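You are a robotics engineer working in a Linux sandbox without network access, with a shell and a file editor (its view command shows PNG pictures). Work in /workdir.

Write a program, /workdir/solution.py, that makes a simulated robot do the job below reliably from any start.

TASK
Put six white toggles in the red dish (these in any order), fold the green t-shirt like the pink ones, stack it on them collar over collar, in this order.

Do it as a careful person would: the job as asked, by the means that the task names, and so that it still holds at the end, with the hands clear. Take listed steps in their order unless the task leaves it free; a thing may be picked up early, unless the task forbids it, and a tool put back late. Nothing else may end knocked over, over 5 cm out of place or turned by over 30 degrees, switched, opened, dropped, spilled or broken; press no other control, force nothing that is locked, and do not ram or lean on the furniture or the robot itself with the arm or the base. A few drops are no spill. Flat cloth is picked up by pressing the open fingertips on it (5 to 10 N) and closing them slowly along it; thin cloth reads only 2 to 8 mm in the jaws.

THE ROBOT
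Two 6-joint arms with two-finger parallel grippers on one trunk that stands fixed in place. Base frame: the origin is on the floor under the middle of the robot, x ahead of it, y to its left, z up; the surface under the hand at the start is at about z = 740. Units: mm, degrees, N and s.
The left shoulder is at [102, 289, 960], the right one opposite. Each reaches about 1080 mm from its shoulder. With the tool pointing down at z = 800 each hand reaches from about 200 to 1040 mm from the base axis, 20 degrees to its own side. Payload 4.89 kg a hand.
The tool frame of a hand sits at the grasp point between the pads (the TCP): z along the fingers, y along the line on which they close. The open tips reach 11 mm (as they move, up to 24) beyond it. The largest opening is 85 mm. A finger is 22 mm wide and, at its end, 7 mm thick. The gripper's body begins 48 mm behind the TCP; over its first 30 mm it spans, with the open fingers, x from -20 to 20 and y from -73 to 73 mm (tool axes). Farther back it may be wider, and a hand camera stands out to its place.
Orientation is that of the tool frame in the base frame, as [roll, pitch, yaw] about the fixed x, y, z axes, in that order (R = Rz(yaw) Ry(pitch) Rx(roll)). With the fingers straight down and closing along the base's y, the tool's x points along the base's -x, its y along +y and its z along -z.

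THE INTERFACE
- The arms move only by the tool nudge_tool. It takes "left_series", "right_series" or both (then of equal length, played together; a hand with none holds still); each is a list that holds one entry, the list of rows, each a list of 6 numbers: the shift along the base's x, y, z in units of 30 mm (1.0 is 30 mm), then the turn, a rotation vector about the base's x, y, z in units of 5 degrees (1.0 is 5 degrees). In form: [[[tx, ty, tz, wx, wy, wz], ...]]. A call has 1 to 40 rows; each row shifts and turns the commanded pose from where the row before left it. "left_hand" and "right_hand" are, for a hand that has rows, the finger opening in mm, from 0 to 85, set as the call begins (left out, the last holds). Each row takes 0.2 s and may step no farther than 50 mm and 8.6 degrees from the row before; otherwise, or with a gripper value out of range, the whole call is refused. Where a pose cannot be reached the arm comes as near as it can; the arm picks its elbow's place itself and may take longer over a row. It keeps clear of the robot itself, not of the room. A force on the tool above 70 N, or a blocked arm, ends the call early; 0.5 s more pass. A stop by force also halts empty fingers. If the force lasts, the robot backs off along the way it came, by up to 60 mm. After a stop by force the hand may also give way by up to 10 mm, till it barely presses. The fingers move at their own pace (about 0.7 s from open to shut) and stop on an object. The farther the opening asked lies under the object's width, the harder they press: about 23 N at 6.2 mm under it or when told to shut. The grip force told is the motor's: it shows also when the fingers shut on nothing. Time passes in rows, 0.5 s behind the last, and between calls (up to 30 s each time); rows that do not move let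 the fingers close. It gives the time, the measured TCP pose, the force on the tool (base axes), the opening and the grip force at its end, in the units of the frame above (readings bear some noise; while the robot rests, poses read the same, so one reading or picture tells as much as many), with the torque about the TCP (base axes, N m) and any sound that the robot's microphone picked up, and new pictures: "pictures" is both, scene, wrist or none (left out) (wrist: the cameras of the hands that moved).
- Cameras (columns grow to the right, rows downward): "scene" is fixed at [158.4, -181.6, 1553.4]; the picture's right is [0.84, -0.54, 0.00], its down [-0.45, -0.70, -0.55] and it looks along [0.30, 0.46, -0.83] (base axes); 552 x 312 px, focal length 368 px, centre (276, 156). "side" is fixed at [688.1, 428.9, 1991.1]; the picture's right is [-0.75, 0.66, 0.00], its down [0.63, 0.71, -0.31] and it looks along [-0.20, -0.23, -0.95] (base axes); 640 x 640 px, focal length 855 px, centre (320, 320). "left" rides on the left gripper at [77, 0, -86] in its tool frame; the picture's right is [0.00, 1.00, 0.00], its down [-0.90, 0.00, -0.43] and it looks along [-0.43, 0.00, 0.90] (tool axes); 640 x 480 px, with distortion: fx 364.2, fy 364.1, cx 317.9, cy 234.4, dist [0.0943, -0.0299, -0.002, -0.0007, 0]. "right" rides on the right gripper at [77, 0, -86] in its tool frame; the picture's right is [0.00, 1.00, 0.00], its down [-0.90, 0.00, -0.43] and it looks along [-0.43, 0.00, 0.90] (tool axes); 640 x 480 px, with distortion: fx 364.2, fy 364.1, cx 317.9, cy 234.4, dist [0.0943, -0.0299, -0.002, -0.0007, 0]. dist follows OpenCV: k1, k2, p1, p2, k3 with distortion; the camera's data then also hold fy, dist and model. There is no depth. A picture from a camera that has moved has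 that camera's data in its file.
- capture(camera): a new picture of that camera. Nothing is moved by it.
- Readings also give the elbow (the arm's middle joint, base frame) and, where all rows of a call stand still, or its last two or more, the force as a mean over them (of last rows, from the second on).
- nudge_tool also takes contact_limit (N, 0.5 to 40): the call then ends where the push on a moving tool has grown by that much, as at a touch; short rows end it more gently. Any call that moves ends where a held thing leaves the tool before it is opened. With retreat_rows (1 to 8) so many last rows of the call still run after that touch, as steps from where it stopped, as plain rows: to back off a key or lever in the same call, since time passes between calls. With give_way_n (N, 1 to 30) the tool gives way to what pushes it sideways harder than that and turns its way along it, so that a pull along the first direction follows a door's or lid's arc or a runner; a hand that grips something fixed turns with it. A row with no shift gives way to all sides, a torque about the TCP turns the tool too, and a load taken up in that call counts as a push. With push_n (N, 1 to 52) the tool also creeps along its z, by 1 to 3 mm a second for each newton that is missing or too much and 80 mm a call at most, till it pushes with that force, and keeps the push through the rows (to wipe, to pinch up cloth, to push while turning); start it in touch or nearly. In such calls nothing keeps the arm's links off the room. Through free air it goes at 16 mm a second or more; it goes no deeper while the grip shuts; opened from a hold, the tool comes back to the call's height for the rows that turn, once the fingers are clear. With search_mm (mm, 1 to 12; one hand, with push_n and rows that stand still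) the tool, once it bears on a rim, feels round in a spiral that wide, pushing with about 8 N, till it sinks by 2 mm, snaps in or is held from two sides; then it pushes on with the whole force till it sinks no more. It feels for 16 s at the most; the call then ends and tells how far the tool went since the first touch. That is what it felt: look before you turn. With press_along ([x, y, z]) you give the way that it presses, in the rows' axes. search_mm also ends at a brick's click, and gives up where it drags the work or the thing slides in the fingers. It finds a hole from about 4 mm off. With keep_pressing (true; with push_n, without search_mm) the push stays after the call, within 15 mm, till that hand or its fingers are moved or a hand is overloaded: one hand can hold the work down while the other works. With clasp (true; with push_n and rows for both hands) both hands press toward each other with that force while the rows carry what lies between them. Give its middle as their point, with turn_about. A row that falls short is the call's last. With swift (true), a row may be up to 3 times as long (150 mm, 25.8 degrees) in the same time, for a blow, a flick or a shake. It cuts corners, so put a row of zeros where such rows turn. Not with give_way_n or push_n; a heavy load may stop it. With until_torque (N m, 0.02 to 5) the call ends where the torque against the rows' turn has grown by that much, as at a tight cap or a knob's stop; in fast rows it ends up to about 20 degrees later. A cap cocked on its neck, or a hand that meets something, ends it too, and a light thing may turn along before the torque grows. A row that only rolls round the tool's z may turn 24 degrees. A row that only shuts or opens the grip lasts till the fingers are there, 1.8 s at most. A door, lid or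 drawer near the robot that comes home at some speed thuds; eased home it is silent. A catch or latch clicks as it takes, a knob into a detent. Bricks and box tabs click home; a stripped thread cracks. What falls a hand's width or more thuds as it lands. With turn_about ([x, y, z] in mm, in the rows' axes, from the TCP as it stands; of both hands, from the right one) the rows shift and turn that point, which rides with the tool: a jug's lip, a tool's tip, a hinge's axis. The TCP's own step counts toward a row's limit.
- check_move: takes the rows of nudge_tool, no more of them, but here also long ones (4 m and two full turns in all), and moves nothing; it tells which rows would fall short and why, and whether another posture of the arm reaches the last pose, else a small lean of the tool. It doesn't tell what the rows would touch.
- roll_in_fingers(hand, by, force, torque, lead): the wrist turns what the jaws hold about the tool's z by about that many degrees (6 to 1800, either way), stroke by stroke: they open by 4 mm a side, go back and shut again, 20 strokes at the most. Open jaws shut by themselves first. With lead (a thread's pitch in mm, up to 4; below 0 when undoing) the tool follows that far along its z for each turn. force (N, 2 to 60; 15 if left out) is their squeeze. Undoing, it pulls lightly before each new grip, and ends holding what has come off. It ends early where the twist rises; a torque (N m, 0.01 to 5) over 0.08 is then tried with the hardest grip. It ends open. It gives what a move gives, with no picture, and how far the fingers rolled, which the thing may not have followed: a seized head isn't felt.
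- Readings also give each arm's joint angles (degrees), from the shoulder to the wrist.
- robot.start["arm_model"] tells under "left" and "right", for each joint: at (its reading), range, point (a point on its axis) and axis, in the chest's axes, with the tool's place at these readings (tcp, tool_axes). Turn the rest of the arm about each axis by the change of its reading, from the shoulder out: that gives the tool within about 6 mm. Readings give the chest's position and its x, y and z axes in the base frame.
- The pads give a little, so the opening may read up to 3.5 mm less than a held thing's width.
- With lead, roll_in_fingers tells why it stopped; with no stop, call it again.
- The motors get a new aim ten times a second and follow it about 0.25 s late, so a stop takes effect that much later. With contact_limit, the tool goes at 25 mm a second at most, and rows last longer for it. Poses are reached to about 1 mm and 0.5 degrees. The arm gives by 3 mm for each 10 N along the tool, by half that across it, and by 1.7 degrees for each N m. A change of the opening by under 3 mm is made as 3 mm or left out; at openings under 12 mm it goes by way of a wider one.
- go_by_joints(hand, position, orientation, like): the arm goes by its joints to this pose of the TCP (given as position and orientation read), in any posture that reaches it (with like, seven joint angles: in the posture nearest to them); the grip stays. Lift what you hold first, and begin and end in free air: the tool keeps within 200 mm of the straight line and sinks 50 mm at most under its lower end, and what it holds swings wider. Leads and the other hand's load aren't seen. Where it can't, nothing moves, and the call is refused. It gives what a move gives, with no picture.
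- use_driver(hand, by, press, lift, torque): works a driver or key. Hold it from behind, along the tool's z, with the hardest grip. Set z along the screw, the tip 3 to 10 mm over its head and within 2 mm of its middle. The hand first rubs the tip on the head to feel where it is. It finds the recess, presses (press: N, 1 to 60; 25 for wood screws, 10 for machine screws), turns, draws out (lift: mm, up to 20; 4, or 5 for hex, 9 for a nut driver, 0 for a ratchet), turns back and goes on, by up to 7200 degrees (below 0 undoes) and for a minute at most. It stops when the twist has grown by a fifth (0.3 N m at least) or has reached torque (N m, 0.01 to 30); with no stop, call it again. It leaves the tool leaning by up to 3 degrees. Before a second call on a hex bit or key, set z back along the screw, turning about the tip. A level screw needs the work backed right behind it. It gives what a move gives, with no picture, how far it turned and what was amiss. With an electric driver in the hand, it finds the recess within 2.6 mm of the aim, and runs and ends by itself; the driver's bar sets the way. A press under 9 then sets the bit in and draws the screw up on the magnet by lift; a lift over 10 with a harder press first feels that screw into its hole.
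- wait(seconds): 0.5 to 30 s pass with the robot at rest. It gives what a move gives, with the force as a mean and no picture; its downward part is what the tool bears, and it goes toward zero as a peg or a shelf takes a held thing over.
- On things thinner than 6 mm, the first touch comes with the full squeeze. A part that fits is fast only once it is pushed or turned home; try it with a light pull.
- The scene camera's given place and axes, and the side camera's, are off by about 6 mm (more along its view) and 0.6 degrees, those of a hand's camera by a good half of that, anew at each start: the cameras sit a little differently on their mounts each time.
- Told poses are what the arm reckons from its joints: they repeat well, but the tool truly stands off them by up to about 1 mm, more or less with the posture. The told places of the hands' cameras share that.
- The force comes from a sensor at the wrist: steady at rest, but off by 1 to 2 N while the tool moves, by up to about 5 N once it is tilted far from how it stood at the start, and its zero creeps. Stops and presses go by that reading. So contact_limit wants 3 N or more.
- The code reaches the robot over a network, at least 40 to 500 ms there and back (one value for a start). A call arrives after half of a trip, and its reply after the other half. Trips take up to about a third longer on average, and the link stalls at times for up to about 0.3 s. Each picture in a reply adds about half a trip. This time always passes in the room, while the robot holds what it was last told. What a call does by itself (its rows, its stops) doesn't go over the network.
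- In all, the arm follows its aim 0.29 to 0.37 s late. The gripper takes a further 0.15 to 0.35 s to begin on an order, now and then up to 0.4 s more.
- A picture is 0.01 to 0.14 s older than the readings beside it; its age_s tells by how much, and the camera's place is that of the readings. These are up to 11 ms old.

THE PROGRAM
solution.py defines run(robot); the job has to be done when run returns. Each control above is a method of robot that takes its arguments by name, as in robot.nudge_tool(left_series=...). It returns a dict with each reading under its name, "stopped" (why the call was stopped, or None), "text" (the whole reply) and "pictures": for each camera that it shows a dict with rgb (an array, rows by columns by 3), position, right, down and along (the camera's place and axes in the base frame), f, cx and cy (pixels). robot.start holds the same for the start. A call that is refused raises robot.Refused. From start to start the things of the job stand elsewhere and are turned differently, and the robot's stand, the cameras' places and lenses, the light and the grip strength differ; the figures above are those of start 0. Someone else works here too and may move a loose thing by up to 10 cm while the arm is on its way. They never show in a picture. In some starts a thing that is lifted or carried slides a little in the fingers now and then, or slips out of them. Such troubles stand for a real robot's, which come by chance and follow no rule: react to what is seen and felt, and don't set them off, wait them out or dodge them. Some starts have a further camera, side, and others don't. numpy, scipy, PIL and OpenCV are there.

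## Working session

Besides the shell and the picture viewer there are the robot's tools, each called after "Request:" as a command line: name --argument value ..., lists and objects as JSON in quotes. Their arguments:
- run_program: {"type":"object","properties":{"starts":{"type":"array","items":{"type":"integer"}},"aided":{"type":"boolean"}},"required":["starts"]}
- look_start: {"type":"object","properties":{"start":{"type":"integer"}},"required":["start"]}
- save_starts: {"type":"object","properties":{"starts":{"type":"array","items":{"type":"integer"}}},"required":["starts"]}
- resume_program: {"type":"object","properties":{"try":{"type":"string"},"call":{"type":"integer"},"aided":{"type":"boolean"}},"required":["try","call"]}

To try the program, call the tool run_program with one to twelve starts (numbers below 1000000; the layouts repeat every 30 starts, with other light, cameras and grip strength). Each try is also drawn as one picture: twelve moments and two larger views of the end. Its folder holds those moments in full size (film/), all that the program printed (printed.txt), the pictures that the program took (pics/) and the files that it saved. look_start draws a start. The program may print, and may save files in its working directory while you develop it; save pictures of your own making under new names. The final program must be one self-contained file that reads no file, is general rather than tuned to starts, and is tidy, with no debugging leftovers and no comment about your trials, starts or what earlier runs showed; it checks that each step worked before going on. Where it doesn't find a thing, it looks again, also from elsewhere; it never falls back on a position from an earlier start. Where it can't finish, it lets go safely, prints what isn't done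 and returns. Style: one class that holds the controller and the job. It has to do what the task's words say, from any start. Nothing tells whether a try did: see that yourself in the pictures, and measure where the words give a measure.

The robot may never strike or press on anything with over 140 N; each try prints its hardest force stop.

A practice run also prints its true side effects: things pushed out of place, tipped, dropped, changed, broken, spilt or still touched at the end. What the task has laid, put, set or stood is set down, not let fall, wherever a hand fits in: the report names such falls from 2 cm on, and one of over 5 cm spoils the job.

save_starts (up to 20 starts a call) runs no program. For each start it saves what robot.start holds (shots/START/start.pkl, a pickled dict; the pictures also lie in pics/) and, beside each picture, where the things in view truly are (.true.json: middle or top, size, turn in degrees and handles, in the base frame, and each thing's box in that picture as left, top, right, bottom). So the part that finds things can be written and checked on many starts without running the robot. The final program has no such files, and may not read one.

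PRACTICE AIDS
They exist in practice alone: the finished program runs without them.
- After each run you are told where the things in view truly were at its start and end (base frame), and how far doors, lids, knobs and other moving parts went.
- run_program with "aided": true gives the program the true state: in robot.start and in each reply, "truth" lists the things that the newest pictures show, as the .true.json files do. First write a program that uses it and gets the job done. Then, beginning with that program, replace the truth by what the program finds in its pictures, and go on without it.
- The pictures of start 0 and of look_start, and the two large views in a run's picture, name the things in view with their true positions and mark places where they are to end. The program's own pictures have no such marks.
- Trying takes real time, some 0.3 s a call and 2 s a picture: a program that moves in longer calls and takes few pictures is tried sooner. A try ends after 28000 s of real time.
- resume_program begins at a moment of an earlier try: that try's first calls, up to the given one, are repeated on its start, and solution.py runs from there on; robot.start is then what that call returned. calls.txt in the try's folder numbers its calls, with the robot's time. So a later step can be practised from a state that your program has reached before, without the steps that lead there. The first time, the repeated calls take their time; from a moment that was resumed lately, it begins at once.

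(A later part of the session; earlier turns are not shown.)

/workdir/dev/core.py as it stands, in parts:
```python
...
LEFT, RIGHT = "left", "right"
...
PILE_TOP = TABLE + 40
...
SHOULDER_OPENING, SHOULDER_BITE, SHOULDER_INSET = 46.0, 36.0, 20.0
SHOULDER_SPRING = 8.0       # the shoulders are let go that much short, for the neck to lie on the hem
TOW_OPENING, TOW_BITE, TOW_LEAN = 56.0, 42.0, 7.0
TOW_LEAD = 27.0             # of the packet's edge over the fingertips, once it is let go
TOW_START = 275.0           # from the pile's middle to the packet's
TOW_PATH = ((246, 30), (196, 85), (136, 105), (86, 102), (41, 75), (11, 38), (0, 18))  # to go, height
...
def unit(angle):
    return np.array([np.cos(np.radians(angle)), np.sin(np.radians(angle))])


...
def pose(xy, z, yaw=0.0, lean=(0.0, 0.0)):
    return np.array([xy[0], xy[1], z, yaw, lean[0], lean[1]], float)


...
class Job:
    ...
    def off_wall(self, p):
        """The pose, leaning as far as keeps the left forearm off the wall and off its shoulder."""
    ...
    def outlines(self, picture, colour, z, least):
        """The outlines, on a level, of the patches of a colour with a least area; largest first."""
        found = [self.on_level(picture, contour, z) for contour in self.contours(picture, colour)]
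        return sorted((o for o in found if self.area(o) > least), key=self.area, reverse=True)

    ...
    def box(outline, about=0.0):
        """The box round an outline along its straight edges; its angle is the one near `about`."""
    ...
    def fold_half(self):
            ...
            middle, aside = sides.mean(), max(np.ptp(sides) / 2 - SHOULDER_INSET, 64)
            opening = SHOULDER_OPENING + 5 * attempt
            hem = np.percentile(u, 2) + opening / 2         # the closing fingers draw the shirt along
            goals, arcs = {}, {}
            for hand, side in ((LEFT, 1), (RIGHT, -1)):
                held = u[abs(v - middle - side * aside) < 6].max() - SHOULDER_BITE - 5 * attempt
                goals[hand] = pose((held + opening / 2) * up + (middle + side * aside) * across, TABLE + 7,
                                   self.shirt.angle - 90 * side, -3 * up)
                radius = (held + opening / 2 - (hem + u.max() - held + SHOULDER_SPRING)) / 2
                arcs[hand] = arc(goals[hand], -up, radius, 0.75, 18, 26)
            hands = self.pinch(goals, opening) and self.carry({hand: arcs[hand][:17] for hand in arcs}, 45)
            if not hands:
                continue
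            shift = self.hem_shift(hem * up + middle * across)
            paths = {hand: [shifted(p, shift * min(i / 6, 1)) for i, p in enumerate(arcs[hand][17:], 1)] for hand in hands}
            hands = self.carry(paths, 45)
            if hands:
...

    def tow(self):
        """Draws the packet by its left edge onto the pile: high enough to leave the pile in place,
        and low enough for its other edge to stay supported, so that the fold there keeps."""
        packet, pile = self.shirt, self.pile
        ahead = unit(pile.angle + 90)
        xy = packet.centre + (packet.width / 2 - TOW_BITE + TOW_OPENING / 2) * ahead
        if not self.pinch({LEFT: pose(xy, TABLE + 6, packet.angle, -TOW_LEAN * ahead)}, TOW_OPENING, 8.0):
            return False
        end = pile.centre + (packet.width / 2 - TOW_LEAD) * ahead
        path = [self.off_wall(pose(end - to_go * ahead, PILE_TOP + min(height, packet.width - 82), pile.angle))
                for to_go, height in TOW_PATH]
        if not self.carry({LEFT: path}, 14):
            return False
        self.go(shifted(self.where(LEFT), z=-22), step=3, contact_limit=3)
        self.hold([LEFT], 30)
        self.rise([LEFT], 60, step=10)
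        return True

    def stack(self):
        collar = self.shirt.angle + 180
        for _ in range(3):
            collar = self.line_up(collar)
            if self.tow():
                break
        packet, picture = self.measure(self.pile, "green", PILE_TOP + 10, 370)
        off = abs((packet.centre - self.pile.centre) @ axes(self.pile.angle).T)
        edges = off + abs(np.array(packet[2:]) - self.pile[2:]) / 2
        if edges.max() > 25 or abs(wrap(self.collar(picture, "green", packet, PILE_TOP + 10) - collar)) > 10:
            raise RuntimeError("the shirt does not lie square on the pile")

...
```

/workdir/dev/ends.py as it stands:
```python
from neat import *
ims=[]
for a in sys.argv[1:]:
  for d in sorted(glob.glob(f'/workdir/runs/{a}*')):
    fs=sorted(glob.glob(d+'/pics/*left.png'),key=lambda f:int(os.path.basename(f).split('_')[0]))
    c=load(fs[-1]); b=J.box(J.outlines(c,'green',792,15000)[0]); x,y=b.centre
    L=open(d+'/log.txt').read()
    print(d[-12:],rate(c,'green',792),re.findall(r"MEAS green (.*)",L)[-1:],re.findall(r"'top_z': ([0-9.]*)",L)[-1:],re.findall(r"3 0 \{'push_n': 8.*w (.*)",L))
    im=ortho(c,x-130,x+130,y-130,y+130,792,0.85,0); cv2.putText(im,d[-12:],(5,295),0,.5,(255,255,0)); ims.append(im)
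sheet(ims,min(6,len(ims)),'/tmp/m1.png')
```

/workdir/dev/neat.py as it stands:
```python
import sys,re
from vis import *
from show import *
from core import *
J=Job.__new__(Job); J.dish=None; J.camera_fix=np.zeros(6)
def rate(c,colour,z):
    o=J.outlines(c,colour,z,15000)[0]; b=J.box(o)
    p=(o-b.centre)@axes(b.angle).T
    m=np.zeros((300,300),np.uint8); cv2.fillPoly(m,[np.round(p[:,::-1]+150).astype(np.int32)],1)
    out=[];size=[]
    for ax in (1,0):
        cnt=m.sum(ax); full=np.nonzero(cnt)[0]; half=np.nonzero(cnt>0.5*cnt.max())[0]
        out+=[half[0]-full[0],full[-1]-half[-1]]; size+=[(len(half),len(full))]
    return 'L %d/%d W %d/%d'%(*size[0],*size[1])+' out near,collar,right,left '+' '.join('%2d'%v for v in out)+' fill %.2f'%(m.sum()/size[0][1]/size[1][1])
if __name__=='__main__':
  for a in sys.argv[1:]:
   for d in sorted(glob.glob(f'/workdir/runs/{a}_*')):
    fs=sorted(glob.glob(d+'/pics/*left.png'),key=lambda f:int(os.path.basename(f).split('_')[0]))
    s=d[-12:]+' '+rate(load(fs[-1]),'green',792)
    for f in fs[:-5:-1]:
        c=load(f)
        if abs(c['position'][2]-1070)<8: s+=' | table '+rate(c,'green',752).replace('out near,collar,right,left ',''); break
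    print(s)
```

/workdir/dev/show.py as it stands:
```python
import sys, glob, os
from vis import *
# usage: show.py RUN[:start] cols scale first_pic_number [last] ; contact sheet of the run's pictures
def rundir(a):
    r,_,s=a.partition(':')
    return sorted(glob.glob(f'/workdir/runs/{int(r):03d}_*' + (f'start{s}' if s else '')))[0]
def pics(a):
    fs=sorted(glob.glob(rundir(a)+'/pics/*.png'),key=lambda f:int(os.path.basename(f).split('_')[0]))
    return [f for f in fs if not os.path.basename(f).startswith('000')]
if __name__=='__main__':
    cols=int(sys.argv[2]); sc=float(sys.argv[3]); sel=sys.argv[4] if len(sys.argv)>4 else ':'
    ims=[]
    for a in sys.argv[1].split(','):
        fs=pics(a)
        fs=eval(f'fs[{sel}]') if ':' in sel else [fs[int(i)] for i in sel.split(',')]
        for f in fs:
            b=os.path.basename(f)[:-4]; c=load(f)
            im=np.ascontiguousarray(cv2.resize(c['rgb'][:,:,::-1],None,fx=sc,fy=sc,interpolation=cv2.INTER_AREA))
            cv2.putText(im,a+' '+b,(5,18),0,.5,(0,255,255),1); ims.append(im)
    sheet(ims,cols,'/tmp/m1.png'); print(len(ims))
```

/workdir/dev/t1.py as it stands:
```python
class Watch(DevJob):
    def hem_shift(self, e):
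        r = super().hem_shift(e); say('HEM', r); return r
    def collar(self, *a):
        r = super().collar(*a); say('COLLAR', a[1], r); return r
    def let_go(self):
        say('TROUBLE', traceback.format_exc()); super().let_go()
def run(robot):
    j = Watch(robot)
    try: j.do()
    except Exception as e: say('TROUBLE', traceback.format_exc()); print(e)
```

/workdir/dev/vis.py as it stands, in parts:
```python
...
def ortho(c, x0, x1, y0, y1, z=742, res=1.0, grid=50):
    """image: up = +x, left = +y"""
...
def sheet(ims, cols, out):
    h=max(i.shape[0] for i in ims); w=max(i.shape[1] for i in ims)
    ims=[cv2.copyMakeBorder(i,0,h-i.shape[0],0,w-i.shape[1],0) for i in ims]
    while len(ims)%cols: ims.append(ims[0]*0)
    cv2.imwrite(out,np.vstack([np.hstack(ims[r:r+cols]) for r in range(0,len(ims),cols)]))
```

Request:
resume_program --try "023_start130" --call 156 --aided true

```text
start 130: the program ran to its end; ended at 336 s after 9 calls; force stops 0; side effects: none; picture: runs/032_start130/film.png
truly, at the start (base frame, mm): white toggle middle [355.0, 330.0, 752.0], turned -70.0 degrees; red dish middle [741.0, 510.0, 757.0], turned -22.0 degrees; white toggle middle [565.0, 260.0, 752.0], turned -160.0 degrees; white toggle middle [439.0, 265.0, 752.0], turned -12.0 degrees; white toggle middle [354.0, 193.0, 752.0], turned -103.0 degrees; white toggle middle [502.0, 334.0, 752.0], turned -114.0 degrees; white toggle middle [495.0, 190.0, 752.0], turned -50.0 degrees; green t-shirt middle [495.0, 260.0, 742.0], its own corners (two of the hem, then the upper outer ends) [[290.0, 109.0, 742.0], [290.0, 411.0, 743.0], [596.0, 490.0, 743.0], [596.0, 30.0, 743.0]], the middle of its top edge [675.0, 260.0, 742.0], 100% lying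 open; folded pink t-shirt middle [401.0, 593.0, 770.0], turned -87.0 degrees; folded pink t-shirt middle [397.0, 585.0, 750.0], turned -89.0 degrees; brown mailer left lid wing middle [580.0, -140.0, 741.0], turned to 0.0 degrees (shut 90.0, open 0.0); brown mailer left back ear middle [492.0, -130.0, 741.0], turned to 0.0 degrees (shut 90.0, open 0.0); brown mailer left inner wall middle [405.0, -51.0, 741.0], turned to 0.0 degrees (shut 90.0, open 0.0); brown mailer left wall top middle [405.0, -85.0, 741.0], turned to 0.0 degrees (shut 90.0, open 0.0); brown mailer left outer wall middle [405.0, -120.0, 741.0], turned to -0.0 degrees (shut 90.0, open 0.0); brown mailer lid middle [579.0, -240.0, 741.0], turned to -0.0 degrees (shut 90.0, open 0.0)
truly, at the end (base frame, mm): white toggle middle [691.0, 503.0, 753.0], turned -25.0 degrees; red dish middle [741.0, 510.0, 757.0], turned -22.0 degrees; white toggle middle [708.0, 550.0, 753.0], turned -25.0 degrees; white toggle middle [775.0, 472.0, 753.0], turned -18.0 degrees; white toggle middle [793.0, 518.0, 753.0], turned -18.0 degrees; white toggle middle [733.0, 487.0, 753.0], turned -22.0 degrees; white toggle middle [750.0, 531.0, 753.0], turned -22.0 degrees; green t-shirt middle [391.0, 591.0, 792.0], its own corners (two of the hem, then the upper outer ends) [[481.0, 618.0, 790.0], [487.0, 555.0, 791.0], [410.0, 605.0, 786.0], [413.0, 556.0, 794.0]], the middle of its top edge [481.0, 599.0, 787.0], 27% lying open; folded pink t-shirt middle [401.0, 593.0, 770.0], turned -87.0 degrees; folded pink t-shirt middle [397.0, 585.0, 750.0], turned -89.0 degrees; brown mailer right outer wall middle [405.0, -360.0, 741.0], turned to -0.0 degrees (shut 90.0, open 0.0); brown mailer right wall top middle [405.0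, -395.0, 741.0], turned to 0.0 degrees (shut 90.0, open 0.0); brown mailer right back ear middle [492.0, -350.0, 741.0], turned to 0.0 degrees (shut 90.0, open 0.0); brown mailer middle [405.0, -240.0, 741.0], turned -90.0 degrees; brown mailer right inner wall middle [405.0, -429.0, 741.0], turned to 0.0 degrees (shut 90.0, open 0.0); brown mailer right front ear middle [318.0, -350.0, 741.0], turned to -0.0 degrees (shut 90.0, open 0.0)
truly, parts that move: brown mailer left lid wing turns from 90 (shut) to 0 (open) degrees: 0 at the start, 0 to 0 on the way, 0 at the end; brown mailer left back ear turns from 90 (shut) to 0 (open) degrees: 0 at the start, 0 to 0 on the way, 0 at the end; brown mailer left inner wall turns from 90 (shut) to 0 (open) degrees: 0 at the start, 0 to 0 on the way, 0 at the end; brown mailer left wall top turns from 90 (shut) to 0 (open) degrees: 0 at the start, 0 to 0 on the way, 0 at the end; brown mailer left outer wall turns from 90 (shut) to 0 (open) degrees: -0 at the start, -0 to -0 on the way, -0 at the end; brown mailer lid turns from 90 (shut) to 0 (open) degrees: -0 at the start, -0 to -0 on the way, -0 at the end; brown mailer right outer wall turns from 90 (shut) to 0 (open) degrees: -0 at the start, -0 to -0 on the way, -0 at the end; brown mailer right wall top turns from 90 (shut) to 0 (open) degrees: 0 at the start, 0 to 0 on the way, 0 at the end
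```

```bash
cd /workdir/dev; python ends.py 031 032
```

```text
031_start130 L 182/191 W 174/181 out near,collar,right,left  4  5  1  6 fill 0.92 ['[[401.2, 588.1], 2.5, 188.6, 178.6]'] ['820.0'] ['4.7 32.6 ']
032_start130 L 181/195 W 174/185 out near,collar,right,left  5  9  1 10 fill 0.89 ['[[395.4, 591.5], -1.8, 189.6, 183.4]'] ['818.0'] ['5.1 32.6 ']
```

View /tmp/m1.png

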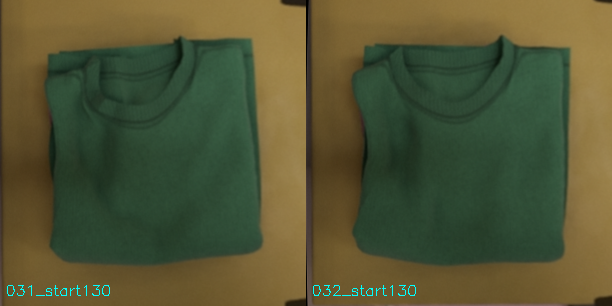

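```bash
cd /workdir/dev; cat > turn.py <<'E'
from neat import *
ims=[]
for d in sorted(glob.glob(f'/workdir/runs/{sys.argv[1]}*')):
    fs=sorted(glob.glob(d+'/pics/*left.png'),key=lambda f:int(os.path.basename(f).split('_')[0]))
    cs=[c for c in map(load,fs[-12:]) if abs(c['position'][2]-1070)<8]
    for k,c in ((2,cs[0]),(0,cs[-1])):
        b=J.box(J.outlines(c,'green',752,15000)[0]); x,y=b.centre
        im=ortho(c,x-120,x+120,y-120,y+120,750,0.8,0)
        im=cv2.warpAffine(im,cv2.getRotationMatrix2D((150,150),-b.angle+90*k,1),(300,300))[:190]
        im=cv2.convertScaleAbs(im,alpha=1.4); cv2.putText(im,d[-8:]+(' before' if k else ' after'),(5,185),0,.5,(255,255,0)); ims.append(im)
sheet(ims,6,'/tmp/m1.png')
E
python turn.py 023
```

```text
(no output)
```

View /tmp/m1.png

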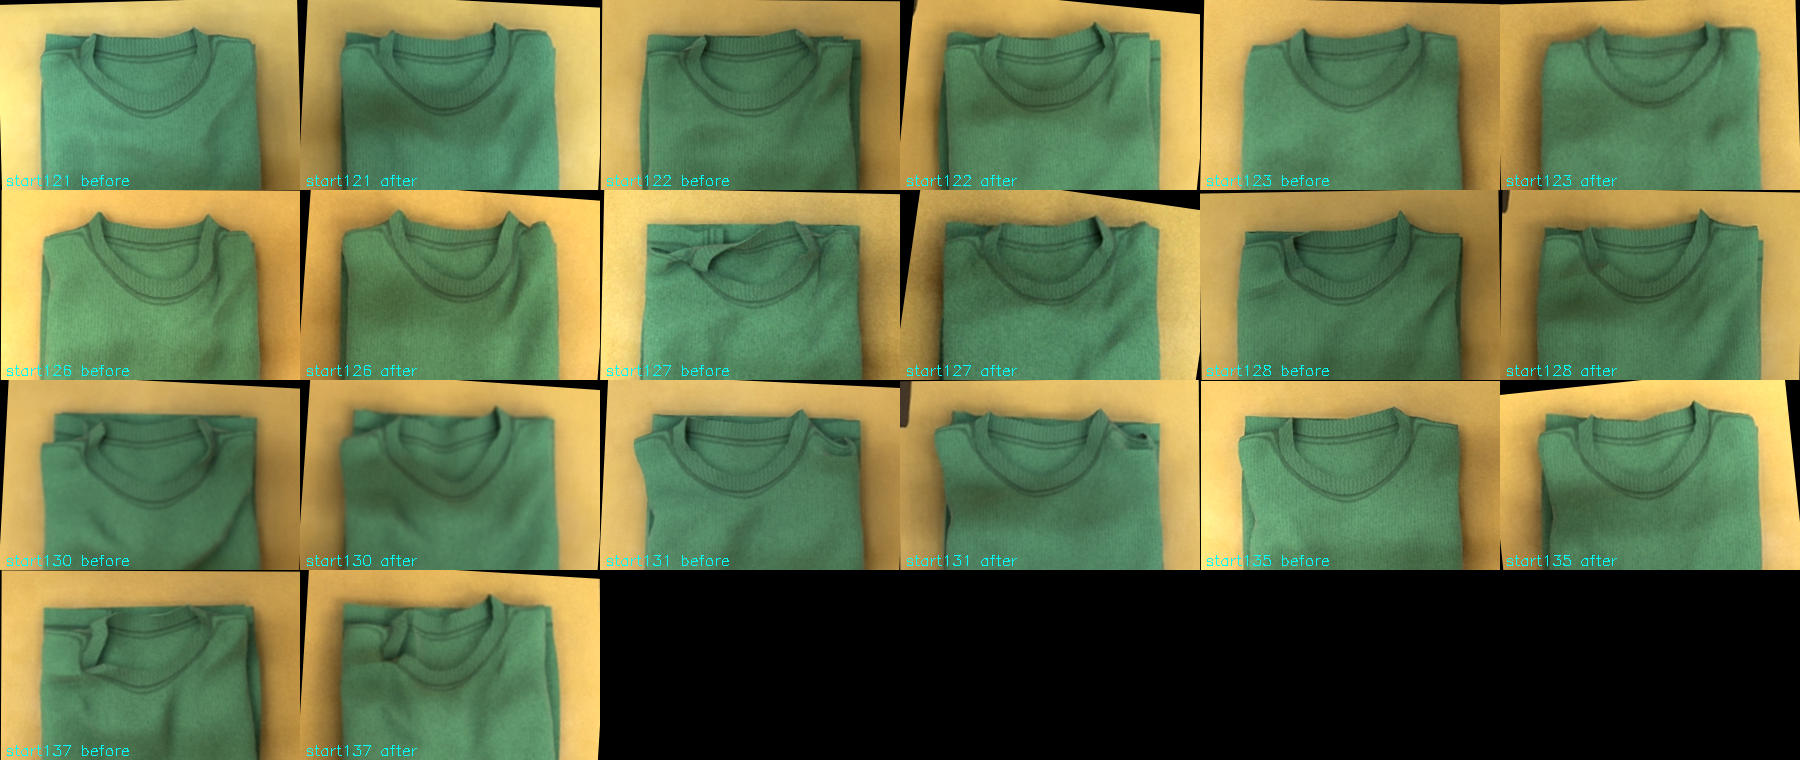

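```bash
cd /workdir/dev; python - <<'E'
s=open('core.py').read()
def rep(a,b):
    global s
    assert s.count(a)==1,(s.count(a),a)
    s=s.replace(a,b)
rep('''SHOULDER_SPRING = 8.0       # the shoulders are let go that much short, for the neck to lie on the hem
TOW_OPENING, TOW_BITE, TOW_LEAN = 56.0, 42.0, 7.0
TOW_LEAD = 27.0             # of the packet's edge over the fingertips, once it is let go
''','''SHOULDER_SPRING = {LEFT: 8.0, RIGHT: 1.0}   # a shoulder is let go that much short of the hem
TOW_OPENING, TOW_BITE, TOW_LEAN = 50.0, 36.0, 7.0
TOW_OFFSET = 20.0           # the packet is held toward its collar, which keeps its two halves together,
TOW_TWIST = 13.0            # and the hand turns against the swing that this gives it
TOW_LEAD = 20.0             # of the packet's edge over the fingertips, once it is let go
''')
rep("held + SHOULDER_SPRING))","held + SHOULDER_SPRING[hand]))")
rep("    def tow(self):","    def tow(self, collar):")
rep('''        ahead = unit(pile.angle + 90)
        xy = packet.centre + (packet.width / 2 - TOW_BITE + TOW_OPENING / 2) * ahead
''','''        ahead, offset = unit(pile.angle + 90), TOW_OFFSET * unit(collar)
        xy = packet.centre + offset + (packet.width / 2 - TOW_BITE + TOW_OPENING / 2) * ahead
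''')
rep('''        end = pile.centre + (packet.width / 2 - TOW_LEAD) * ahead
        path = [self.off_wall(pose(end - to_go * ahead, PILE_TOP + min(height, packet.width - 82), pile.angle))
''','''        end = pile.centre + offset + (packet.width / 2 - TOW_LEAD) * ahead
        yaw = pile.angle - TOW_TWIST * unit(collar) @ unit(pile.angle)
        path = [self.off_wall(pose(end - to_go * ahead, PILE_TOP + min(height, packet.width - 82), yaw))
''')
rep("            if self.tow():","            if self.tow(collar):")
open('core.py','w').write(s)
E
cat core.py devtail.py t1.py > ../solution.py; python -c "import ast;ast.parse(open('/workdir/solution.py').read())"
```

```text
(no output)
```

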